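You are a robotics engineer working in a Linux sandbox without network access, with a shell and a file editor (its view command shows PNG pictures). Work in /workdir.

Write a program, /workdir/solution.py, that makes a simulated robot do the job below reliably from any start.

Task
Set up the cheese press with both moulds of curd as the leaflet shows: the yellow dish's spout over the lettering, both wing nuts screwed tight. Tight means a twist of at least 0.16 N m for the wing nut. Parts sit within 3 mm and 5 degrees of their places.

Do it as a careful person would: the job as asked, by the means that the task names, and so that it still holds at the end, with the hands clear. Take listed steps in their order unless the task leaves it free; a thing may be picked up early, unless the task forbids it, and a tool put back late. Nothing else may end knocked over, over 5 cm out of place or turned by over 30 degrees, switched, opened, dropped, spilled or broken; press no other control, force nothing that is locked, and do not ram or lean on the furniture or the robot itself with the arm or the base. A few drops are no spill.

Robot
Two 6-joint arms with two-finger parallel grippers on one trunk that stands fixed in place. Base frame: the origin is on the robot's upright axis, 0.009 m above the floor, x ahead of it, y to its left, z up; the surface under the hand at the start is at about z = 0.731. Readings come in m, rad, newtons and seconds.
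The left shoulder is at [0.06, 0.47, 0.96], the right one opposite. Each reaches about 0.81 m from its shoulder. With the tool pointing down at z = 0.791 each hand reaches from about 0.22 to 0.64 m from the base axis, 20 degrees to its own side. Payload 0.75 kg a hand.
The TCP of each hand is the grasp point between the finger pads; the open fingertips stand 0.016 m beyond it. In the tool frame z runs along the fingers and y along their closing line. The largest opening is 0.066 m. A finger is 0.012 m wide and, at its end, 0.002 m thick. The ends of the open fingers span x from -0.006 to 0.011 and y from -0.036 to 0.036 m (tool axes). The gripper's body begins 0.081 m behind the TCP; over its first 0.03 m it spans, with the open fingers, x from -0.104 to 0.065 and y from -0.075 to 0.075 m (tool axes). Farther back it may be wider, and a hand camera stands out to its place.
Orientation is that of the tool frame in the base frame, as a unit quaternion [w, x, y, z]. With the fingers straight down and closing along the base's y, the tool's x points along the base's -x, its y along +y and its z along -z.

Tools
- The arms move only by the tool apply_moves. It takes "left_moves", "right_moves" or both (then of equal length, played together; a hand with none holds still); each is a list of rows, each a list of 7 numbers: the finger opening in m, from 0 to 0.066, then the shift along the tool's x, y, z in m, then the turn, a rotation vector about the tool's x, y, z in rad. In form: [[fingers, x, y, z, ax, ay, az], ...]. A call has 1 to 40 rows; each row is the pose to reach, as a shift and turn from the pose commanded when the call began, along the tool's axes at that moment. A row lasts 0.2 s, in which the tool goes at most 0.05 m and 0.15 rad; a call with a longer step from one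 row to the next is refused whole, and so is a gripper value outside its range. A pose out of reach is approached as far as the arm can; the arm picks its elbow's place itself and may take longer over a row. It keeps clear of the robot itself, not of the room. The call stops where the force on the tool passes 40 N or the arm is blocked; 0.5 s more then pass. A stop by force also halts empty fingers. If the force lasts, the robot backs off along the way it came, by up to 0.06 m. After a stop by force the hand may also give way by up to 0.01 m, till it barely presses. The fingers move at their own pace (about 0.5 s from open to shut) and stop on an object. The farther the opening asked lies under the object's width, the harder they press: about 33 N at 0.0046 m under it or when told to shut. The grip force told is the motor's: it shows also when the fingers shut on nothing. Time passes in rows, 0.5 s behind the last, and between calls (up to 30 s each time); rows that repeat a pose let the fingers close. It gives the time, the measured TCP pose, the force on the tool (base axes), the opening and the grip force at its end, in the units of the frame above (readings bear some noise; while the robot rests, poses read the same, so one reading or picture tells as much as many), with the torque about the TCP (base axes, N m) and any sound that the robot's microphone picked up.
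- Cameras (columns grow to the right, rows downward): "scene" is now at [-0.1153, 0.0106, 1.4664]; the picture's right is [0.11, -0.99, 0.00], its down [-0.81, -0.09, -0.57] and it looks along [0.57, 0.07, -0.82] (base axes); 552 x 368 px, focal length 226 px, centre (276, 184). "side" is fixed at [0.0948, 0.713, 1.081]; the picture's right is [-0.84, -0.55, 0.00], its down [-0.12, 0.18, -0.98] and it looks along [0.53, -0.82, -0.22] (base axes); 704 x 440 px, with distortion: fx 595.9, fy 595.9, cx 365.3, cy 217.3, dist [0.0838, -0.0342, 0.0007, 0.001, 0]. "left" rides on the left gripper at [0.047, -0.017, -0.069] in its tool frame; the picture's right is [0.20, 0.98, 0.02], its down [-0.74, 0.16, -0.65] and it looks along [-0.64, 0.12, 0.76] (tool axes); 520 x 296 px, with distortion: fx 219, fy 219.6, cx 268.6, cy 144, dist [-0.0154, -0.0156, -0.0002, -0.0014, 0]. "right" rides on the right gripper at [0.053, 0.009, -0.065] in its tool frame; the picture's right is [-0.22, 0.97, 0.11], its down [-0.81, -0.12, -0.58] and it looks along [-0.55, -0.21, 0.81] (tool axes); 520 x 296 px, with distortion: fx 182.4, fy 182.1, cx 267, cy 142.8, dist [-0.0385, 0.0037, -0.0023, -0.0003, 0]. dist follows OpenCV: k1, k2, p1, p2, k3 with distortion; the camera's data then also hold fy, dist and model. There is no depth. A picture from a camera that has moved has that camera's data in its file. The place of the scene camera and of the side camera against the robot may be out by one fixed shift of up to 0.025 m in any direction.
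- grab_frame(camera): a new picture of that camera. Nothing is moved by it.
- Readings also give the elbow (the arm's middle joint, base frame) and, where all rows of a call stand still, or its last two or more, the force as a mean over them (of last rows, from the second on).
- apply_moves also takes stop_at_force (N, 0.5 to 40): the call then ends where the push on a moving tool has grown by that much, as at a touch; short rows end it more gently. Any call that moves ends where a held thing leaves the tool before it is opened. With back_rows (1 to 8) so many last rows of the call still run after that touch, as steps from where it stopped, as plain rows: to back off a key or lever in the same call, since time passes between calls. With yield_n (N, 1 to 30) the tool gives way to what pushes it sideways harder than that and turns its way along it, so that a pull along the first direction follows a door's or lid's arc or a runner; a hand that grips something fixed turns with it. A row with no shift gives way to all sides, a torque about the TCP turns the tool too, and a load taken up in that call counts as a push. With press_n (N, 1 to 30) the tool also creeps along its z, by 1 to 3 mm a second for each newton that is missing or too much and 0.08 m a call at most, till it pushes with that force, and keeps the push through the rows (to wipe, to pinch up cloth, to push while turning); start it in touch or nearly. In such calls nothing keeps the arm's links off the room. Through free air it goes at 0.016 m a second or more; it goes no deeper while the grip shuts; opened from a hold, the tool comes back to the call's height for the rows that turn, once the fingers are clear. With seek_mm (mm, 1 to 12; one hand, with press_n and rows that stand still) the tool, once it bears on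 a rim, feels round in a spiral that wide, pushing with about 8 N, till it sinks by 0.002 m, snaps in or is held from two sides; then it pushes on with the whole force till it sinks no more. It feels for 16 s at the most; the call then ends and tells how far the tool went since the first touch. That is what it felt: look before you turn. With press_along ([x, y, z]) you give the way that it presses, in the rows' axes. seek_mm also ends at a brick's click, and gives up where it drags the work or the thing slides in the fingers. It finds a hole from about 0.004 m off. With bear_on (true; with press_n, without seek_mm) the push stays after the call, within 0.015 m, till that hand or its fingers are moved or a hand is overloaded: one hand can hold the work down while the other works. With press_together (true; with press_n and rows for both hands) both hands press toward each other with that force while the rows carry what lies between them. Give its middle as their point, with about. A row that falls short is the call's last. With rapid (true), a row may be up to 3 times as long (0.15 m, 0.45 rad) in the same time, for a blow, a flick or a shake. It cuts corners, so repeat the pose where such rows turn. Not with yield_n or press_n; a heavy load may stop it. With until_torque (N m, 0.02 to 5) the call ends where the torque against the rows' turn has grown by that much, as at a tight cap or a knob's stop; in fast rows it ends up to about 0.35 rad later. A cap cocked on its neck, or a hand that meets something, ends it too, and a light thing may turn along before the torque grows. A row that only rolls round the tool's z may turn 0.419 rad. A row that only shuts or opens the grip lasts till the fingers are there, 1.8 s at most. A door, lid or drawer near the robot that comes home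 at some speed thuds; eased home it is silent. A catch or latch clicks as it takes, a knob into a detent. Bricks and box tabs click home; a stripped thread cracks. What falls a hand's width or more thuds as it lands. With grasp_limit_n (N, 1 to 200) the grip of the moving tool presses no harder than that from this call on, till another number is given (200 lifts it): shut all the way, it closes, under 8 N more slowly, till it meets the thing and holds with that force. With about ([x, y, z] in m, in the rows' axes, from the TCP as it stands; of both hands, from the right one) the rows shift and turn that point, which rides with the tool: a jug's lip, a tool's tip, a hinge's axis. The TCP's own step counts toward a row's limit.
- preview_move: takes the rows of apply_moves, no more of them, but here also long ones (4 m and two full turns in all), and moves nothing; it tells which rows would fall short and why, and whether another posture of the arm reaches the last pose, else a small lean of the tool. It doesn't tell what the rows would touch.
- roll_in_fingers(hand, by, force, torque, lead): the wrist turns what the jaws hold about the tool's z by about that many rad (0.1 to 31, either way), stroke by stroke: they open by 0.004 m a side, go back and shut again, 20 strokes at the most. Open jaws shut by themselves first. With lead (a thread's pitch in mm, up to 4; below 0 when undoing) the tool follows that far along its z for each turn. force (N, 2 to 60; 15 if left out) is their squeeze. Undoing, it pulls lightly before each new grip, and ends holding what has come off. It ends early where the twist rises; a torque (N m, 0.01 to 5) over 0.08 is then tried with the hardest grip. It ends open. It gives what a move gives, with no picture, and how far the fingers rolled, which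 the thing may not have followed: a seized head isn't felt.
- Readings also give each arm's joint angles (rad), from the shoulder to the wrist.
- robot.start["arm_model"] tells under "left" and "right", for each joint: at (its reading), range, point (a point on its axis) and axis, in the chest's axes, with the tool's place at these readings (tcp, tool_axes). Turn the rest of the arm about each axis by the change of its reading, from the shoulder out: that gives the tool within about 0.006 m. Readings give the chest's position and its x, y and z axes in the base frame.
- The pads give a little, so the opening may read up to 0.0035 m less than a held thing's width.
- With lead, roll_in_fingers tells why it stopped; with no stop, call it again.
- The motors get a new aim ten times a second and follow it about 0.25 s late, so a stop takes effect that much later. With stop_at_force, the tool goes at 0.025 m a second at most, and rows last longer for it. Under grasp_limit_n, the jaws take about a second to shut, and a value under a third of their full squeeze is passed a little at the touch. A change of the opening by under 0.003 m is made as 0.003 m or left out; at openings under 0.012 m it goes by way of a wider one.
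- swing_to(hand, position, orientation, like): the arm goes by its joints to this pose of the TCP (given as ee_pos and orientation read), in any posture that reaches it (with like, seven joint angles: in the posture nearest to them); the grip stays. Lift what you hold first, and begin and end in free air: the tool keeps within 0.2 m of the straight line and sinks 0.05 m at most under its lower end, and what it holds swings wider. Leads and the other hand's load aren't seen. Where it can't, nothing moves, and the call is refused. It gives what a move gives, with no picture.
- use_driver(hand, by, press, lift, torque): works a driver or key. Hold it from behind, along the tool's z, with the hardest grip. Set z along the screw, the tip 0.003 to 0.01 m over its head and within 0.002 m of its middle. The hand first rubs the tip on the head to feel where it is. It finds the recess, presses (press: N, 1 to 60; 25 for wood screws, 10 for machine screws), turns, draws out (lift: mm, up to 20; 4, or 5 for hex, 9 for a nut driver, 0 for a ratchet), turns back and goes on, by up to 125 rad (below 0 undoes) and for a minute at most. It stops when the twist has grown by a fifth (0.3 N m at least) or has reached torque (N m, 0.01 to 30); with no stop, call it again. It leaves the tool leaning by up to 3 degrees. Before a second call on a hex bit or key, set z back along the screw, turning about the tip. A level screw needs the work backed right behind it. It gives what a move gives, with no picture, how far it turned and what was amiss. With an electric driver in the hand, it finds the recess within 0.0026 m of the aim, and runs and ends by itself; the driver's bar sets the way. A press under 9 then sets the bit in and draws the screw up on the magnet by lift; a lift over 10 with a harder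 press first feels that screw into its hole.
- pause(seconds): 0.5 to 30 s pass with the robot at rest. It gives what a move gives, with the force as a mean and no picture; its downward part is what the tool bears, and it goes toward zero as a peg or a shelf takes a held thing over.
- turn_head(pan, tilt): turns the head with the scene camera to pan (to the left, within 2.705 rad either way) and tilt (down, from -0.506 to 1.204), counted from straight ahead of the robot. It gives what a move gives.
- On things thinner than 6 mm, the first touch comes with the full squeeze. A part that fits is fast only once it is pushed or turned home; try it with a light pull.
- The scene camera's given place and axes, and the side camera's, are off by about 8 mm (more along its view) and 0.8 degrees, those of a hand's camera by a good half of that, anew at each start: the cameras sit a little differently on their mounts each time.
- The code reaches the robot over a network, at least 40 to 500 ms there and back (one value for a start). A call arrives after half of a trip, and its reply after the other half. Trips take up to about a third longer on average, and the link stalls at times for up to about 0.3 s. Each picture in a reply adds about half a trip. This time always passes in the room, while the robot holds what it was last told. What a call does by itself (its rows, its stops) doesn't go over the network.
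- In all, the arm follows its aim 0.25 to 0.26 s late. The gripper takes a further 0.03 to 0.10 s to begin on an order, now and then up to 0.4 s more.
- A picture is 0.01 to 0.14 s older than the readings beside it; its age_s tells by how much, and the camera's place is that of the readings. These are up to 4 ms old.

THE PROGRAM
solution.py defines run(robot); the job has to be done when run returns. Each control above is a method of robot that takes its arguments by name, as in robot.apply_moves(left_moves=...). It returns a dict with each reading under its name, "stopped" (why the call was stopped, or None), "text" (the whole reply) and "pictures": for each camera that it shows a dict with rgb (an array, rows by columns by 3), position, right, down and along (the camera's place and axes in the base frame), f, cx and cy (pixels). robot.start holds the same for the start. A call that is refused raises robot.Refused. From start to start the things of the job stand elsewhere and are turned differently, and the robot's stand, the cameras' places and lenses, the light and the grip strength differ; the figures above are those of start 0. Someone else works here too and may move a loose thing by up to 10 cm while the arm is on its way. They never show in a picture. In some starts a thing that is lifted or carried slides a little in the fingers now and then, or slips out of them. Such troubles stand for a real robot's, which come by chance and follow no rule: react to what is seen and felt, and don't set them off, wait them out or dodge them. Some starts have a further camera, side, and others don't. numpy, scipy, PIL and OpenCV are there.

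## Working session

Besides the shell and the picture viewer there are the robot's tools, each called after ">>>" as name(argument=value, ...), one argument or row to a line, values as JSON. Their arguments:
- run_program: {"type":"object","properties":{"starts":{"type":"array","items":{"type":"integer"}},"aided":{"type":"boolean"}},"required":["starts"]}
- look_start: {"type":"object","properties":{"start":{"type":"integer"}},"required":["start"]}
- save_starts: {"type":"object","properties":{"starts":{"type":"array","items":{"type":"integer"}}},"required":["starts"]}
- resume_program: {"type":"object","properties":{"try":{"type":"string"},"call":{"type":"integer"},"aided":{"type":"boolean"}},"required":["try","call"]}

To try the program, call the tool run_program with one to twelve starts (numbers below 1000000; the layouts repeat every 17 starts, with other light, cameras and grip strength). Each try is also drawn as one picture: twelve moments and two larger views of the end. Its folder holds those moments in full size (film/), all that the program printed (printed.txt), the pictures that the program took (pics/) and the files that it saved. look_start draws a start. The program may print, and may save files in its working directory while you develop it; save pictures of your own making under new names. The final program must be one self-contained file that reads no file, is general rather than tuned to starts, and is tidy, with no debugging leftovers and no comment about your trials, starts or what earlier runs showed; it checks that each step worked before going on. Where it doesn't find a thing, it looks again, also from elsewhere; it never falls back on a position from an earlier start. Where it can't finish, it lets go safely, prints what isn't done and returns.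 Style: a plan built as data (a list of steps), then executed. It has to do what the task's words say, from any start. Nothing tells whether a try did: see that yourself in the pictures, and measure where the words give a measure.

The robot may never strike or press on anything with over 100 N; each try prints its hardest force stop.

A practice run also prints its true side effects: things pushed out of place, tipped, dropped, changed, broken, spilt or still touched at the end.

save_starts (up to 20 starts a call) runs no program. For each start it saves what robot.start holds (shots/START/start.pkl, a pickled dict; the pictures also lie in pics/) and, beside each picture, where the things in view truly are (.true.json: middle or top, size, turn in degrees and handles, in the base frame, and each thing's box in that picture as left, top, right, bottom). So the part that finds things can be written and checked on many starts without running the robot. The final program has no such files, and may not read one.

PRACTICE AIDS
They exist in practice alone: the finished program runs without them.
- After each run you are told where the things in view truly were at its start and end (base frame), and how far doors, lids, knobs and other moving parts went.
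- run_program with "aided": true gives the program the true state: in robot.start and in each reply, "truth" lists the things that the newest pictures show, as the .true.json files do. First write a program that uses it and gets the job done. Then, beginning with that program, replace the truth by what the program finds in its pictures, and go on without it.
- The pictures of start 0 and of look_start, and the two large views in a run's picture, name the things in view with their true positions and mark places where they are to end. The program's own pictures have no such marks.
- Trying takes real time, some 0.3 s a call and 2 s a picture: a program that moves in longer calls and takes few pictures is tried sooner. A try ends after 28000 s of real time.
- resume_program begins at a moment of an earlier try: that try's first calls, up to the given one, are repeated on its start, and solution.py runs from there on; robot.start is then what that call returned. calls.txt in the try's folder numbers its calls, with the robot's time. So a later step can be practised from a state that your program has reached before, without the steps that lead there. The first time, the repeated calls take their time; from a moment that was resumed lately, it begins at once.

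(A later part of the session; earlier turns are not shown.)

View /workdir/tmp/m.png

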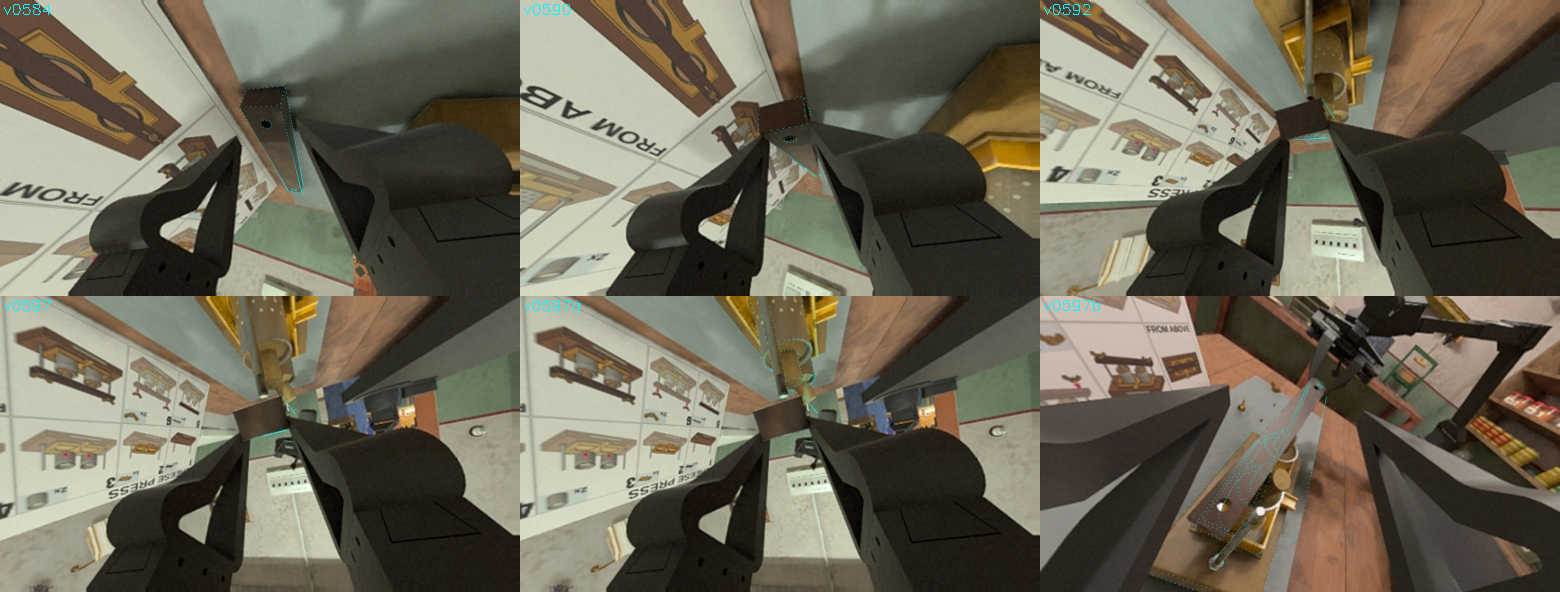

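```bash
cd /workdir && ls && wc -l src/*
```

```text
build.py
exp
pics
runs
shots
solution.py
src
start0
tmp
   221 src/00_geometry.py
   264 src/10_shapes.py
   311 src/20_vision.py
   320 src/30_scene.py
   107 src/35_swarm.py
   146 src/40_arm.py
   283 src/45_planning.py
   137 src/50_eyes.py
   252 src/60_handling.py
   128 src/62_searching.py
   135 src/65_screwing.py
    90 src/70_job.py
  2394 total
```

```bash
cd /workdir && cat src/00_geometry.py src/40_arm.py
```

```text
"""Set up the cheese press: dish, two moulds, two followers, beam, two wing nuts.

The robot photographs the table, fits edge models of the parts to the pictures and
calibrates both arms against them. Then it builds the plan as a list of steps and
executes it, looking before each grasp and checking the outcome of each step.
Poses are 4 x 4 matrices in the base frame; lengths are in metres unless marked MM.
"""
from collections import Counter
from contextlib import suppress
from copy import copy
from dataclasses import dataclass, replace
from functools import cached_property
from itertools import islice, product

import cv2
import numpy as np
from numpy.linalg import inv
from scipy.ndimage import uniform_filter1d
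from scipy.spatial.distance import cdist
from scipy.spatial.transform import Rotation

MM = 1e-3
DEG = np.pi / 180
UP = np.array([0.0, 0.0, 1.0])


class Setback(Exception):
    """Something did not work out; the step may be tried again."""


class Stopped(Setback):
    """The robot ended a move early."""


# ------------------------------------------------------------------ geometry

def rot(vector):
    return cv2.Rodrigues(np.array(vector, float))[0]


def rotvec(R):
    return Rotation.from_matrix(R).as_rotvec()


def rx(angle):
    return rot([angle, 0, 0])


def ry(angle):
    return rot([0, angle, 0])


def rz(angle):
    return rot([0, 0, angle])


def norm(vectors):
    return np.linalg.norm(vectors, axis=-1)


def unit(vector):
    return np.asarray(vector, float) / max(norm(vector), 1e-12)


def wrap(angle, period=2 * np.pi):
    return (angle + period / 2) % period - period / 2


def pose(R=None, at=(0, 0, 0)):
    T = np.eye(4)
    if R is not None:
        T[:3, :3] = R
    T[:3, 3] = at
    return T


def apply(T, points):
    return np.asarray(points) @ T[:3, :3].T + T[:3, 3]


def shifted(T, shift):
    return pose(T[:3, :3], T[:3, 3] + shift)


def turned(T, R, pivot):
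    return pose(R, pivot - R @ pivot) @ T


def twist(start, end):
    """Shift and rotation vector, in base axes, that take one pose to another."""
    return np.r_[end[:3, 3] - start[:3, 3], rotvec(end[:3, :3] @ start[:3, :3].T)]


def twisted(T, change):
    return pose(rot(change[3:]) @ T[:3, :3], T[:3, 3] + change[:3])


def line(start, end, shift, turn):
    """Even steps from one pose to another, none longer than this shift and turn."""
    change = twist(start, end)
    count = int(max(norm(change[:3]) / shift, norm(change[3:]) / turn)) + 1
    return [twisted(start, change * (index + 1) / count) for index in range(count)]


def heading(T):
    return np.arctan2(T[1, 0], T[0, 0])


def tilt(T):
    return np.arccos(np.clip(T[2, 2], -1, 1))


def righted(T):
    """The rotation of a pose after the least turn that stands its z upright."""
    return rot(unit(np.cross(T[:3, 2], UP)) * tilt(T)) @ T[:3, :3]


# ---------------------------------------------------------------- kinematics

SIDES = {"left": 1.0, "right": -1.0}
UPPER_ARM = np.array([0.06, 0.0, 0.3])
FOREARM, HAND = 0.3, 0.1998
JOINT_LOW = np.array([-2.0, -1.0, 0.33, -2.4, 0.18, -3.0])
JOINT_HIGH = np.array([2.0, 1.25, 2.8, 2.4, 2.17, 3.0])
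FINGERS_DOWN = ry(np.pi)
OPEN = 0.066


def leeway(q):
    """How far joint readings stay from the limits of their use; negative if beyond."""
    return np.nan_to_num(np.minimum(q - JOINT_LOW, JOINT_HIGH - q).min(-1), nan=-1)


class Linkage:
    """One arm's kinematics, as its motors read it and as it truly stands.

    The errors are six joint offsets, the shift (3) and tilt (2) of the shoulder,
    and the shift (3) and turn (3) of the fingers against the wrist.
    """

    SPREAD = np.r_[0.02, 0.008, 0.012, 0.05, 0.03, 0.05, [0.002] * 3, [0.004] * 2,
                   [0.001] * 3, [0.006] * 3]
    size = len(SPREAD)

    def __init__(self, side):
        self.shoulder = np.array([0.06, 0.47 * SIDES[side], 0.96])
        self.signs = np.array([-SIDES[side], 1, 1, -SIDES[side], 1, -SIDES[side]])
        self.errors = np.zeros(self.size)

    def nudge(self, change):
        self.errors = self.errors + change

    def chain(self, q):
        """Joint axes, a point on each of them, and the tool's pose."""
        waist = rz(q[0])
        elbow = self.shoulder + waist @ ry(q[1]) @ UPPER_ARM
        forearm = waist @ ry(q[1] + q[2]) @ rz(q[3])
        wrist = elbow + FOREARM * forearm[:, 2]
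        tool = forearm @ ry(q[4]) @ rz(q[5])
        axes = np.array([UP, waist[:, 1], waist[:, 1], forearm[:, 2], forearm[:, 1], tool[:, 2]])
        points = np.array([self.shoulder, self.shoulder, elbow, wrist, wrist, wrist])
        return axes, points, pose(tool, wrist + HAND * tool[:, 2])

    def read_pose(self, q):
        return self.chain(q)[2]

    def seat(self):
        leaning = turned(np.eye(4), rot([*self.errors[9:11], 0]), self.shoulder)
        return shifted(leaning, self.errors[6:9])

    def flange(self):
        return pose(rot(self.errors[14:]), self.errors[11:14])

    def true_pose(self, q, reading=None):
        """The tool's pose; the pose reading, if given, refines the coarser joint readings."""
        T = self.seat() @ self.read_pose(q + self.errors[:6])
        if reading is not None:
            T = T @ inv(self.read_pose(q)) @ reading
        return T @ self.flange()

    def sensitivity(self, q, point):
        """How a frame that rides on the tool at this point moves with each error."""
        axes, points, tool = self.chain(q + self.errors[:6])

        def turns(axes, pivots):
            return np.c_[np.cross(axes, point - pivots), axes]

        def slides(axes):
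            return np.c_[axes, 0 * axes]

        return np.vstack([turns(axes, points), slides(np.eye(3)),
                          turns(np.eye(3)[:2], self.shoulder), slides(tool[:3, :3].T),
                          turns(tool[:3, :3].T, tool[:3, 3])]).T

    def solve(self, T):
        """Joint readings that truly put the tool at each pose; NaN where none reach it."""
        T = inv(self.seat()) @ T @ inv(self.flange())
        x, y, z = (T[..., :3, 3] - HAND * T[..., :3, 2] - self.shoulder).T
        reach, upper = np.sqrt(x * x + y * y + z * z), norm(UPPER_ARM)
        cosine = (reach ** 2 - upper ** 2 - FOREARM ** 2) / (2 * upper * FOREARM)
        elbow = np.arccos(np.where(np.abs(cosine) < 1, cosine, np.nan))
        pitch = np.arccos(z / reach) - np.arcsin(FOREARM * np.sin(elbow) / reach)
        waist, bend = np.arctan2(y, x), np.arctan2(UPPER_ARM[0], UPPER_ARM[2])
        ahead, left, up = (T[..., row, :3].T for row in range(3))
        ahead, left = (np.cos(waist) * ahead + np.sin(waist) * left,
                       np.cos(waist) * left - np.sin(waist) * ahead)
        ahead, up = (np.cos(pitch + elbow) * ahead - np.sin(pitch + elbow) * up,
                     np.cos(pitch + elbow) * up + np.sin(pitch + elbow) * ahead)
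        q = [waist, pitch - bend, elbow + bend, np.arctan2(left[2], ahead[2]),
             np.arccos(np.clip(up[2], -1, 1)), np.arctan2(up[1], -up[0])]
        return np.array(q).T - self.errors[:6]

    def bearing(self, point):
        return np.arctan2(point[1] - self.shoulder[1], point[0] - self.shoulder[0])

    def reaching(self, point, lean=0.0, roll=0.0, aside=0.0):
        """Tool pose at a point, leaning outward and aside, and rolled about itself."""
        return pose(rz(self.bearing(point)) @ ry(-lean) @ rx(aside) @ rz(roll) @ FINGERS_DOWN,
                    point)


# ----------------------------------------------------------------------- arms

class Machine:
    """The robot, with its newest readings."""

    def __init__(self, robot):
        self.robot, self.readings = robot, dict(robot.start)
        self.pictures = {}    # those taken since the last move

    def call(self, control, **arguments):
        try:
            reply = getattr(self.robot, control)(**arguments)
        except self.robot.Refused as refusal:
            raise Setback(f"{control} was refused: {refusal}") from refusal
        self.readings.update(reply)
        self.pictures = {**self.pictures, **reply["pictures"]} if control == "grab_frame" else {}
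        return reply

    def picture(self, camera):
        if camera not in self.pictures:
            self.call("grab_frame", camera=camera)
        return self.pictures[camera]


class Arm:
    """Moves one soft arm to true poses, leading each joint by its friction and sag."""

    FRICTION = np.array([2, 13, 8, 3, 4, 4]) * 1e-3
    SAG = np.array([0, 41, 21, 30, 30, 0]) * 1e-3
    load = hold = None    # the part in the fingers, and its pose in the tool's axes

    def __init__(self, machine, side):
        self.machine, self.side, self.linkage = machine, side, Linkage(side)
        self.command = self.stance().reading
        self.opening = OPEN
        self.friction, self.trim = self.FRICTION, np.zeros(6)

    def read(self, name):
        return np.array(self.machine.readings[f"{self.side}_{name}"])

    def stance(self):
        R = Rotation.from_quat(np.roll(self.read("orientation"), -1)).as_matrix()
        return Stance(self.linkage, np.delete(self.read("joint angles"), 2) * self.linkage.signs,
                      pose(R, self.read("ee_pos")), float(self.read("grip_width")))

    @property
    def T(self):
        return self.stance().T

    @property
    def q(self):
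        stance = self.stance()
        exact = self.linkage.solve(stance.T)
        return exact if np.abs(exact - stance.q).max() < 0.05 else stance.q

    def balls(self):
        stance = self.stance()
        return np.r_[stance.balls(), carried(stance.T, hand_balls(stance.width)[::5])]

    def joints(self, T):
        q = self.linkage.solve(T)
        if np.min(leeway(q)) < 0:
            raise Setback(f"out of the {self.side} arm's reach")
        return q

    def led(self, q, sense):
        """The pose to command for joints that are to arrive from these directions."""
        axes, points, tool = self.linkage.chain(q)
        lever = (np.cross((points[3] + tool[:3, 3]) / 2 - points, UP) * axes).sum(1)
        aim = q + sense * self.friction + lever * self.SAG + self.trim
        return self.linkage.read_pose(aim)

    def play(self, commands, **options):
        for first in range(0, len(commands), 40):
            batch = commands[first:first + 40]
            rows = [[float(self.opening), *twist(np.eye(4), inv(self.command) @ T).tolist()]
                    for T in batch]
            reply = self.machine.call("apply_moves", **{f"{self.side}_moves": rows}, **options)
            self.command = batch[-1]
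            if self.load:
                self.load.T = self.T @ self.hold
            if reply["stopped"]:
                self.command = self.stance().reading
                raise Stopped(f"the {self.side} arm was stopped: {reply['stopped']}")

    def follow(self, path, free=True, **options):
        """Pass through joint readings, one a row. In free air the miss trims later leads."""
        commands, sense = [self.command], 0
        for before, q in zip([self.q, *path], path):
            sense = np.clip(sense + (q - before) / 1.2e-3, -1, 1)
            commands += line(commands[-1], self.led(q, sense), 0.048, 0.145)
        self.play(commands[1:] + commands[-1:], **options)
        if free:
            miss = 0.25 * (path[-1] - self.q)
            self.trim = np.clip(self.trim + miss, -0.02, 0.02)
            self.friction = np.clip(self.friction + miss * sense, 0, 2 * self.FRICTION)

    def glide(self, end, step=0.015, free=True):
        """Go to a pose along a straight line."""
        self.follow(self.joints(np.array(line(self.T, end, step, min(0.11, 12 * step)))), free)

    def travel(self, route):
        """Go from each of these joint readings to the next by the joints' straight way."""
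        path = []
        for start, end in zip(route, route[1:]):
            tools = [self.linkage.read_pose(q) for q in np.linspace(start, end, 11)]
            steps = np.array([twist(*pair) for pair in zip(tools, tools[1:])])
            rows = 10 * max(norm(steps[:, :3]).max() / 0.028, norm(steps[:, 3:]).max() / 0.11)
            path += list(np.linspace(start, end, int(np.ceil(rows)) + 1)[1:])
        self.follow(path or route[-1:])

    def reach(self, T, tolerance=1.5 * MM):
        for step in (0.008, 0.004, 0.004):
            self.glide(T, step)
            if norm(twist(self.T, T)[:3]) < tolerance:
                break

    def rise(self, distance, way=UP):
        """Go up along a straight line, as much of this distance as the arm reaches."""
        path = self.linkage.solve(np.array(line(self.T, shifted(self.T, distance * way), 0.007, 1)))
        usable = np.logical_and.accumulate(leeway(path) > -0.05)
        if usable.any():
            self.follow(path[usable])

    def feel_down(self, end, step, sway=0.0):
        """Sink straight onto a pose while the wrist sways the tool about, to find a way in."""
        over = shifted(end, (self.T[2, 3] - end[2, 3]) * UP)
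        path = self.joints(np.array(line(over, end, step, 1)))
        rows = np.arange(len(path))[::-1, None]
        path[:, 3:] += sway / HAND * np.sin(rows * (1.15, 0.8, 0.5)) * np.minimum(rows / 4, 1)
        self.follow(path, free=False)

    def swing(self, q):
        """Go by the robot's own path, which also makes its commanded pose known."""
        T = self.led(q, np.sign(q - self.q))
        self.machine.call("swing_to", hand=self.side, position=T[:3, 3].tolist(),
                          orientation=np.roll(Rotation.from_matrix(T[:3, :3]).as_quat(), 1).tolist(),
                          like=np.insert(q * self.linkage.signs, 2, 0).tolist())
        self.command = T

    def grip(self, opening, **options):
        self.opening = np.clip(opening, 0, OPEN)
        self.play([self.led(self.q, 0)] * 2, **options)
        return self.stance().width
```

```bash
cd /workdir && cat src/10_shapes.py src/20_vision.py
```

```text
# -------------------------------------------------------------------- shapes

class Shape:
    """A part at full size: solids that hide and collide, and edges that show in pictures.

    The builder methods take millimetres.
    """

    def __init__(self, spacing):
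        self.spacing = spacing
        self.points, self.tangents = np.zeros((0, 3)), np.zeros((0, 3))
        self.flanks = np.zeros((0, 6))
        self.solids = []

    def add_edge(self, points, tangents):
        self.points = np.vstack([self.points, points * MM])
        self.tangents = np.vstack([self.tangents, tangents * MM])

    def steps(self, length, least=1):
        count = max(least, round(length / self.spacing))
        return (np.arange(count) + 0.5) / count

    def lines(self, *corners):
        corners = np.array(corners, float)
        for start, end in zip(corners, corners[1:]):
            t = self.steps(norm(end - start))[:, None]
            self.add_edge(start + t * (end - start), np.ones_like(t) * (end - start) / len(t))
        return self

    def frame(self, x, y, z):
        return self.lines((-x, -y, z), (x, -y, z), (x, y, z), (-x, y, z), (-x, -y, z))

    def circle(self, x, z, radius):
        a = 2 * np.pi * self.steps(2 * np.pi * radius, 12)
        self.add_edge(np.c_[x + radius * np.cos(a), radius * np.sin(a), z + 0 * a],
                      np.c_[-np.sin(a), np.cos(a), 0 * a] * 2 * np.pi * radius / len(a))
        return self

    def flank(self, x, low, high, radius, top_radius=None):
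        """The two outlines of an upright cylinder, which depend on where it is seen from."""
        t = self.steps(high - low, 3)
        radii = radius + t * ((top_radius or radius) - radius)
        rows = np.c_[x + 0 * t, 0 * t, low + t * (high - low), radii, (high - low) / len(t) + 0 * t]
        for side in (-1, 1):
            self.flanks = np.vstack([self.flanks, np.c_[rows * MM, side + 0 * t]])
        return self

    def block(self, low, high, hollow=False, round_=False):
        low, high = np.array(low) * MM, np.array(high) * MM
        self.solids.append(((low + high) / 2, (high - low) / 2, hollow, round_))
        return self

    def rod(self, x, low, high, radius, hollow=False):
        return self.block((x - radius, -radius, low), (x + radius, radius, high), hollow, True)

    def brick(self, x, y, low, high):
        for corner in ((-x, -y), (x, -y), (x, y), (-x, y)):
            self.lines((*corner, low), (*corner, high))
        return self.block((-x, -y, low), (x, y, high)).frame(x, y, low).frame(x, y, high)

    @cached_property
    def radius(self):
        return norm(self.points).max()

    @cached_property
    def middle(self):
        return UP * self.points[:, 2].max() / 2

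    @cached_property
    def foot(self):
        return self.points[self.points[:, 2] < 3 * MM] * (1, 1, 0)

    def edges(self, eye):
        centre, radius, step, side = self.flanks[:, :3], *self.flanks[:, 3:].T
        toward = eye[:2] - centre[:, :2]
        outside = norm(toward) > radius
        a = (np.arctan2(toward[:, 1], toward[:, 0])
             + side * np.arccos(radius / np.maximum(norm(toward), radius)))
        points = centre + radius[:, None] * np.c_[np.cos(a), np.sin(a), 0 * a]
        return (np.vstack([self.points, points]),
                np.vstack([self.tangents, np.outer(step * outside, UP)]))

    @cached_property
    def aspect_table(self):
        table = np.zeros((24, 13, 3, 96), np.float32)
        for azimuth, polar in np.ndindex(24, 13):
            way = rz(azimuth * 15 * DEG) @ ry(polar * 15 * DEG) @ UP
            points, tangents = self.edges(eye := self.middle + 0.3 * way)
            lengths = np.cumsum(norm(np.cross(tangents, way)) * (self.thickness(eye, points) < 0.8 * MM))
            chosen = np.searchsorted(lengths, lengths[-1] * (np.arange(48) + 0.5) / 48)
            table[azimuth, polar] = np.r_[points[chosen] - self.middle, tangents[chosen]].T
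        return table

    def aspects(self, eyes):
        """For eyes at these offsets from the middle: columns of edge points in sight, then tangents."""
        angles = np.arctan2(eyes[:, 1], eyes[:, 0]), np.arctan2(norm(eyes[:, :2]), eyes[:, 2])
        return self.aspect_table[tuple(np.rint(np.array(angles) / (15 * DEG)).astype(int))]

    def thickness(self, eye, points):
        """Length of solid on each line of sight."""
        rays = points - eye + 1e-12
        flat = (rays[:, :2] ** 2).sum(1)
        total = np.zeros(len(points))
        for centre, half, hollow, round_ in self.solids:
            origin = eye - centre
            ends = (-half - origin) / rays, (half - origin) / rays
            enter, leave = np.minimum(*ends).max(1), np.maximum(*ends).min(1)
            if round_:
                middle = -rays[:, :2] @ origin[:2] / flat
                chord = middle ** 2 - (origin[:2] @ origin[:2] - half[0] ** 2) / flat
                chord = np.sqrt(np.maximum(chord, 0))
                enter, leave = np.maximum(enter, middle - chord), np.minimum(leave, middle + chord)
            inside = np.maximum(np.minimum(leave, 1) - np.maximum(enter, 0), 0)
            total += -inside if hollow else inside
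        return total * norm(rays)

    def distance(self, points):
        """Signed distance of points from the solid."""
        total = np.full(len(points), np.inf)
        for centre, half, hollow, round_ in self.solids:
            gaps = np.abs(points - centre) - half
            if round_:
                gaps = np.c_[norm(points[:, :2] - centre[:2]) - half[0], gaps[:, 2]]
            if hollow:
                gaps[:, -1] = centre[2] - half[2] - points[:, 2]
            distance = norm(np.maximum(gaps, 0)) + np.minimum(gaps.max(1), 0)
            total = np.maximum(total, -distance) if hollow else np.minimum(total, distance)
        return total


BOARD = (450, 149.6, 12)
DECK, RAIL_TOP, STUD_X, STUD_TOP = 35, 38.5, 108.1, 174
DISH_FLOOR, RING_TOP, RING_X = 6, 9, 42.5
CURD_TOP, MOULD_TOP, FOLLOWER_TOP, BEAM_TOP, HUB_TOP = 49.6, 69.9, 50, 19.5, 10.8


def base_shape():
    shape = Shape(5).brick(129.6, 64.4, 3.1, 33.8)
    for x in (-STUD_X, STUD_X):
        shape.rod(x, 33.8, STUD_TOP, 3.8).flank(x, 42, STUD_TOP - 3, 3.8)
        shape.circle(x, STUD_TOP, 3.1).circle(x, 39.3, 7.2)
    return shape


def dish_shape():
    shape = Shape(5).brick(84.7, 42.4, 0, 22.8).frame(81.3, 38.9, 22.8)
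    shape.block((-81.3, -38.9, DISH_FLOOR), (81.3, 38.9, 22.8), hollow=True)
    for side in (-1, 1):
        for radius, hollow in ((33.2, False), (30.2, True)):
            shape.rod(side * RING_X, DISH_FLOOR, RING_TOP, radius, hollow)
            shape.circle(side * RING_X, DISH_FLOOR, radius)
        shape.lines((side * 11, -72, 16.4), (side * 11, -43, 16.4))
    return shape.block((-11, -72, 4), (11, -42.4, 16.4)).lines((-11, -72, 6.8), (11, -72, 6.8))


def mould_shape():
    shape = Shape(5).rod(0, 0, 69, 28.9).rod(0, CURD_TOP, 69, 27.4, hollow=True)
    shape.circle(0, 0, 28.6).flank(0, 0, 67, 28.95).circle(0, CURD_TOP, 26.6)
    return shape.circle(0, MOULD_TOP, 29.9).circle(0, 69.2, 27.4)


def follower_shape():
    shape = Shape(4).rod(0, 0, 12.8, 25.7).rod(0, 12.8, FOLLOWER_TOP, 12.6)
    shape.circle(0, 1.9, 25.7).circle(0, 12.8, 25.7).flank(0, 2, 12.8, 25.7).circle(0, 18.1, 12.8)
    return shape.circle(0, FOLLOWER_TOP, 12.1).flank(0, 18, FOLLOWER_TOP, 12.7)


def beam_shape():
    shape = Shape(4).brick(128, 15.8, 0, BEAM_TOP)
    for x in (-STUD_X, STUD_X):
        shape.rod(x, 0, BEAM_TOP, 4.85, hollow=True).circle(x, BEAM_TOP, 4.85)
    return shape


def nut_shape():
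    shape = Shape(2.5).rod(0, 0, 4, 9.4).rod(0, 4, HUB_TOP, 8.8).rod(0, 0, HUB_TOP, 3.8, True)
    shape.circle(0, 0, 9.8).circle(0, HUB_TOP, 8.8).circle(0, HUB_TOP, 3.8)
    wing = ((10.6, 1), (24.7, 11.4), (25.8, 18), (23.7, 23.4), (16, 23.4), (8, 11.6))
    for side in (-1, 1):
        for x, z in ((12, 9), (16.5, 13), (21, 18)):
            shape.block((side * x - 4, -1.6, z - 5), (side * x + 4, 1.6, z + 5))
        for y in (-1.6, 1.6):
            shape.lines(*[(side * x, y, z) for x, z in wing])
    return shape.flank(0, 0, HUB_TOP, 9.8, 8.8)


SHAPES = {
    "board": Shape(10).block(-np.array(BOARD), (*BOARD[:2], 0)).frame(*BOARD[:2], 0),
    "base": base_shape(), "dish": dish_shape(), "mould": mould_shape(),
    "follower": follower_shape(), "beam": beam_shape(), "nut": nut_shape(),
    "curd": Shape(3).circle(0, CURD_TOP, 26.6),
    "leaflet": Shape(10).block((-210, -152, -170), (210, 152, 0)).frame(210, 152, 0),
    "finger": Shape(3).lines((8.2, 2.4, 16), (15.5, 18, -20))
                      .lines((8.2, 0, 16), (-1.4, 0, 16), (-21.4, 5.4, -40)),
}

# Cross-sections of one finger in tool axes: z, least x, greatest x, inner y, outer y.
FINGER = MM * np.array([
    (16, -1.5, 8.2, 0, 2.4), (-20, -14.3, 16, 3.5, 18), (-30, -18, 18.5, 4.5, 22.5),
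    (-42, -22, 25, 5.6, 27), (-50, -25, 28, 6.4, 28), (-58, -26, 27, 7, 28),
    (-66, -20, 19, 8, 30), (-82, -20, 19, 8, 36)])


class Gauge:
    """The size of this press against the shapes, common to all of its parts."""

    size = 1

    def __init__(self, scale):
        self.scale = scale

    def nudge(self, change):
        self.scale += change[0]


class Body:
    """Something whose pose is estimated."""

    size = 6

    def __init__(self, T):
        self.T = T

    @property
    def at(self):
        return self.T[:3, 3]

    def nudge(self, change):
        self.T = twisted(self.T, change)


class Part(Body):
    def __init__(self, kind, T, gauge):
        super().__init__(T)
        self.kind, self.shape, self.gauge = kind, SHAPES[kind], gauge

    @property
    def middle(self):
        return self.world(self.shape.middle)

    @property
    def toppled(self):
        return tilt(self.T) > 45 * DEG

    def posed(self, T):
        return Part(self.kind, T, self.gauge)

    def flipped(self, axis):
        return turned(self.T, rot(np.pi * axis), self.middle)

    def local(self, points):
        return apply(inv(self.T), points) / self.gauge.scale

    def world(self, points):
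        return apply(self.T, np.asarray(points) * self.gauge.scale)

    def distance(self, points):
        return self.shape.distance(self.local(points)) * self.gauge.scale

    def spot(self, x, y, z):
        """The point at these millimetres of the shape."""
        return self.world(np.array([x, y, z]) * MM)


# -------------------------------------------------------------------- vision

SHADE = 0.88    # share of a pure change of brightness that is put down to shadow
COARSE = (10, 7, 5, 3.5, 2.5, 1.5, 1)
MEDIUM = (4, 2.8, 2, 1.4, 1, 0.7)
FINE = (2, 1.4, 1, 0.7, 0.6)
CUBE = np.array(list(product((-1, 1), repeat=3)))
DRUM = np.array([rz(angle * DEG) @ (1, 0, z) for angle in range(0, 360, 30) for z in (-1, 1)])


def camera_pose(picture):
    axes = np.array([picture["right"], picture["down"], picture["along"]]).T
    return pose(Rotation.from_matrix(axes).as_matrix(), picture["position"])


def edge_field(image):
    """Per pixel the doubled direction of the colour edge; its length nears 1 on a clear edge."""
    image = cv2.GaussianBlur(image, (0, 0), 0.7)
    mean = cv2.blur(image, (5, 5)) + 6
    level = norm(mean)
    dx, dy = (cv2.Scharr(image, -1, *order) / 32 for order in ((1, 0), (0, 1)))
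    lx, ly = (dx * mean).sum(2) / level, (dy * mean).sum(2) / level
    xx, yy = (dx * dx).sum(2) - SHADE * lx * lx, (dy * dy).sum(2) - SHADE * ly * ly
    xy = (dx * dy).sum(2) - SHADE * lx * ly
    return np.dstack([xx - yy, 2 * xy]) / (xx + yy + (1.0 + 0.007 * level) ** 2)[..., None]


def doubled(tangents):
    """What edge_field gives for edges with these unit tangents."""
    x, y = tangents[..., 0], tangents[..., 1]
    return np.stack([y * y - x * x, -2 * x * y], -1)


class View(Body):
    """An undistorted picture with its camera's pose."""

    def __init__(self, picture):
        super().__init__(camera_pose(picture))
        self.f = picture["f"]
        self.centre = np.array([picture["cx"], picture["cy"]]) - 0.5
        self.image = np.asarray(picture["rgb"], np.float32)
        self.clear = np.zeros(self.image.shape[:2], np.uint8)
        self.clear[2:-2, 2:-2] = 1
        if picture.get("dist") is not None:
            ideal = np.array([[self.f, 0, self.centre[0]], [0, self.f, self.centre[1]], [0, 0, 1]])
            real = ideal.copy()
            real[1, 1] = picture.get("fy", self.f)
            maps = cv2.initUndistortRectifyMap(real, np.array(picture["dist"], float), None, ideal,
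                                               self.clear.shape[::-1], cv2.CV_32FC1)
            self.image = cv2.remap(self.image, *maps, cv2.INTER_CUBIC,
                                   borderMode=cv2.BORDER_REPLICATE).clip(0, 255)
            self.clear &= cv2.remap(self.clear, *maps, cv2.INTER_NEAREST)
            self.clear[np.gradient(maps[0], axis=1) < 0.45] = 0

    @cached_property
    def field(self):
        return edge_field(self.image)

    def project(self, points):
        local = apply(inv(self.T), points)
        return self.centre + self.f * local[..., :2] / np.maximum(local[..., 2:], 1e-4), local

    def sees(self, pixels):
        limit = np.array(self.clear.shape[::-1]) - 1
        index = np.clip(pixels + 0.5, 0, limit).astype(int)
        return self.clear[index[..., 1], index[..., 0]] > 0

    def sample(self, pixels, layer=None):
        return cv2.remap(self.image if layer is None else layer,
                         pixels.clip(-1e4, 1e4).astype(np.float32), None, cv2.INTER_LINEAR,
                         borderMode=cv2.BORDER_REPLICATE)

    def hide_hull(self, points):
        pixels, local = self.project(points)
        if local[:, 2].min() > 0.003:
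            hull = cv2.convexHull(pixels.round().astype(np.int32))
            cv2.fillConvexPoly(self.clear, hull, 0)
            cv2.polylines(self.clear, [hull], True, 0, 5)

    def hide_balls(self, balls):
        for pixel, local, radius in zip(*self.project(balls[:, :3]), balls[:, 3]):
            if local[2] > 0.05 and np.abs(pixel).max() < 900:
                size = self.f * radius / local[2] + 2
                cv2.circle(self.clear, tuple(pixel.round().astype(int).tolist()), int(size), 0, -1)

    def moved(self, T):
        view = copy(self)
        view.T, view.clear = T, self.clear.copy()
        return view

    def without(self, parts):
        """A copy in which these parts are hidden; of the board, only its edges."""
        view = self.moved(self.T)
        for part in parts:
            if part.kind == "board":
                rim = part.world(part.shape.points - 4 * MM * UP)
                view.hide_balls(np.insert(rim, 3, 6 * MM, axis=1))
                continue
            for centre, half, _, round_ in part.shape.solids:
                view.hide_hull(part.world(centre + half * (DRUM if round_ else CUBE)))
        return view

    def unexplained(self, parts, printed):
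        """A copy in whose edge field the outlines of parts, and all of a printed one, are blanked."""
        view = copy(self)
        view.field = self.field * self.without([printed]).clear[..., None]
        for part in parts:
            half = 0.6 * part.shape.spacing * MM * self.f / norm(part.at - self.at)
            _, pixels, tangents, _ = self.outline(part, parts)
            dashes = np.stack([pixels - half * tangents, pixels + half * tangents], 1)
            cv2.polylines(view.field, list(dashes.round().astype(np.int32)), False, 0, 2)
        return view

    def outline(self, part, blockers=()):
        """The part's edge samples in sight: shape points, pixels, tangents and weights."""
        points, tangents = part.shape.edges(part.local(self.at))
        world = part.world(points)
        pixels, local = self.project(world)
        seen = np.flatnonzero(self.sees(pixels) & (local[:, 2] > 0.02))
        for other in dict.fromkeys([part, *blockers]):
            if len(seen) and other.kind != "board":
                solid = other.shape.thickness(other.local(self.at), other.local(world[seen]))
                seen = seen[solid < 0.8 * MM]
        ahead = self.project(part.world(points[seen] + 0.01 * tangents[seen]))[0] - pixels[seen]
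        length = norm(ahead) + 1e-12
        return points[seen], pixels[seen], ahead / length[:, None], np.minimum(25 * length, 1.5)

    def slopes(self, local, normals):
        """How points, given in the camera's axes, move along normals as they shift in the room."""
        slope = np.c_[normals, -(normals * local[:, :2]).sum(1) / local[:, 2]]
        return slope * self.f / local[:, 2:] @ self.T[:3, :3].T

    def information(self, part, blockers, pivot):
        """How tightly the edges in sight fix the part's shift and its turn about a pivot."""
        points, _, tangents, weights = self.outline(part, blockers)
        world = part.world(points)
        slope = self.slopes(self.project(world)[1], tangents[:, ::-1] * [-1, 1])
        slope = np.c_[slope, np.cross(world - pivot, slope)]
        return slope.T * weights @ slope

    def edges_near(self, pixels, tangents, reach):
        """Normals, and offsets and strengths of the clearest edges along each of them."""
        normals = tangents[:, ::-1] * [-1, 1]
        steps = np.arange(-reach - 2.0, reach + 2.5)
        across = pixels[:, None] + steps[:, None] * normals[:, None]
        profile = sum(self.sample(across + k * tangents[:, None]) for k in (-1.3, 0, 1.3)) / 3
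        slope = (profile[:, 2:] - profile[:, :-2]) / 2
        mean = uniform_filter1d(profile, 5, axis=1)[:, 1:-1] + 6
        level = norm(mean)
        change = (slope ** 2).sum(2) - SHADE * ((slope * mean).sum(2) / level) ** 2
        change = np.sqrt(np.maximum(change, 0))
        before, here, after = change[:, :-2], change[:, 1:-1], change[:, 2:]
        peak = (here >= before) & (here > after)
        bow = np.minimum(before - 2 * here + after, -1e-6)
        offsets = steps[2:-2] + np.where(peak, 0.5 * (before - after) / bow, 0)
        strength = peak * here / (1.2 + 0.008 * level[:, 1:-1])
        strength = np.minimum(strength ** 3 / (1 + strength ** 2), 6)
        best = np.argsort(-strength, axis=1)[:, :4]
        return normals, np.take_along_axis(offsets, best, 1), np.take_along_axis(strength, best, 1)


def likeness(views, parts, blockers=()):
    """How well the pictures show parts at their poses: about 0 if absent, over 0.4 if there."""
    total = weight = 0.0
    for view, part in product(views, parts):
        _, pixels, tangents, weights = view.outline(part, blockers)
        if len(pixels):
            found = view.sample(pixels[None], view.field)[0]
            total += weights @ (found * doubled(tangents)).sum(1)
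            weight += weights.sum()
    return total / (weight + 2)


def extent(views, part, blockers):
    """How much of a part's outline is in sight."""
    return sum(view.outline(part, blockers)[3].sum() for view in views)


def spread(shift, turn):
    return np.r_[np.ones(3) * shift, np.ones(3) * turn]


def anchor(body, slack, T=None, axes=None):
    """A tie that keeps a body near a pose, its present one unless given."""
    T = body.T if T is None else T
    scale = np.kron(np.eye(2), np.eye(3) if axes is None else axes.T) / slack[:, None]
    return lambda: (scale @ twist(body.T, T), {body: scale})


def bond(part, support, slack):
    """A tie that keeps a part near the pose that it now has on its support."""
    relative, scale = inv(support.T) @ part.T, np.diag(1 / slack)

    def tie():
        goal, riding = support.T @ relative, np.eye(6)
        riding[:3, 3:] = np.cross(goal[:3, 3] - support.at, np.eye(3))
        return scale @ twist(part.T, goal), {part: scale, support: -scale @ riding}

    return tie


def edge_tie(view, part, blockers, blur):
    """A tie that draws the part's outline to the edges found near it in the picture."""
    points, pixels, tangents, weights = view.outline(part, blockers)
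    if len(points) < 3:
        return None
    normals, offsets, strengths = view.edges_near(pixels, tangents, np.ceil(2.5 * blur))

    def tie():
        world = part.world(points)
        now, local = view.project(world)
        misses = offsets - ((now - pixels) * normals).sum(1)[:, None]
        pulls = strengths * np.exp(-0.5 * (misses / blur) ** 2)
        pull = pulls.sum(1) + 1e-9
        trust = np.sqrt(weights * pull / (pull + 0.5)) / (1.5 * blur)
        slope = trust[:, None] * view.slopes(local, normals)
        return trust * (pulls * misses).sum(1) / pull, {
            part: np.c_[slope, np.cross(world - part.at, slope)],
            view: -np.c_[slope, np.cross(world - view.at, slope)],
            part.gauge: (slope * (world - part.at)).sum(1)[:, None] / part.gauge.scale}

    return tie


def adjust(views, parts, ties, blurs, blockers=()):
    """Fit the parts to the pictures, moving only what the ties name.

    A tie gives a weighted miss and its slopes by each unknown. Returns the
    covariance of each unknown.
    """
    spans, size = {}, 0
    for unknown in dict.fromkeys(unknown for tie in ties for unknown in tie()[1]):
        spans[unknown] = np.arange(size, size + unknown.size)
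        size += unknown.size
    for blur in blurs:
        seen = [edge_tie(view, part, blockers, blur) for view in views for part in parts]
        for _ in range(3):
            normal, pull = np.zeros((size, size)), np.zeros(size)
            for tie in filter(None, [*ties, *seen]):
                miss, slopes = tie()
                free = [unknown for unknown in slopes if unknown in spans]
                if free:
                    index = np.concatenate([spans[unknown] for unknown in free])
                    slope = np.hstack([slopes[unknown] for unknown in free])
                    normal[np.ix_(index, index)] += slope.T @ slope
                    pull[index] += slope.T @ miss
            change = np.linalg.solve(normal, pull)
            for unknown, index in spans.items():
                unknown.nudge(change[index])
    covariance = inv(normal)
    return {unknown: covariance[np.ix_(index, index)] for unknown, index in spans.items()}


class Sweep:
    """Looks for shapes in an area by laying the pictures flat on planes over the floor."""

    LAYER = 6 * MM

    def __init__(self, views, area, floor, cell):
        self.views, self.cell, self.fields = views, cell, {}
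        grid = np.dstack(np.meshgrid(*(np.arange(low, high, cell) for low, high in area)))
        self.ground = np.dstack([grid, floor(grid)])

    def field(self, layer):
        """The edges on which the pictures agree at one height."""
        if layer not in self.fields:
            plane = self.ground + UP * layer * self.LAYER
            total, cover = np.zeros_like(plane[..., :2]), 0.3
            for view in self.views:
                pixels, local = view.project(plane)
                sharpness = view.f * self.cell * (view.at[2] - plane[..., 2]) / (local ** 2).sum(2)
                weight = (view.sees(pixels) * (local[..., 2] > 0.02) * sharpness.clip(0, 1))
                if weight.any():
                    total += weight[..., None] * edge_field(view.sample(pixels))
                    cover = cover + weight[..., None]
            self.fields[layer] = cv2.GaussianBlur((total / cover).astype(np.float32), (0, 0), 0.9)
        return self.fields[layer]

    def scores(self, part):
        """How well the part, as seen from above, matches at each place."""
        eye = part.local(UP)
        points, tangents = part.shape.edges(eye)
        tangents = (tangents @ part.T[:3, :3].T)[:, :2]
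        lengths = norm(tangents) * (part.shape.thickness(eye, points) < MM)
        marks = doubled(tangents / (norm(tangents)[:, None] + 1e-9)) * lengths[:, None]
        x, y, layers = (part.world(points) / [self.cell, self.cell, self.LAYER]).round().T.astype(int)
        border, total = max(np.abs(x).max(), np.abs(y).max()), 0
        for layer in np.unique(layers[lengths > MM / 2]):
            template = np.zeros((2 * border + 1, 2 * border + 1, 2), np.float32)
            np.add.at(template, (y + border, x + border), marks * (layers == layer)[:, None])
            padded = cv2.copyMakeBorder(self.field(layer), *[border] * 4, cv2.BORDER_CONSTANT)
            total = total + cv2.matchTemplate(padded, template, cv2.TM_CCORR)
        return total / lengths.sum()

    def best(self, parts, count):
        """Of parts posed over the origin, copies at the likeliest places, best first."""
        scores = np.array([self.scores(part) for part in parts])
        best, which = scores.max(0), scores.argmax(0)
        ridge = 0
        for angle in np.arange(0, np.pi, 4 * DEG):
            step = (rz(angle)[:2, 0] * 0.03 / self.cell).round().astype(int)
            ridge = np.maximum(ridge, np.minimum(np.roll(best, step, (0, 1)),
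                                                 np.roll(best, -step, (0, 1))))
        best -= 0.8 * ridge
        for _ in range(count):
            row, column = np.unravel_index(best.argmax(), best.shape)
            cv2.circle(best, (int(column), int(row)), round(0.02 / self.cell), -1.0, -1)
            part = parts[which[row, column]]
            yield part.posed(shifted(part.T, self.ground[row, column]))
```

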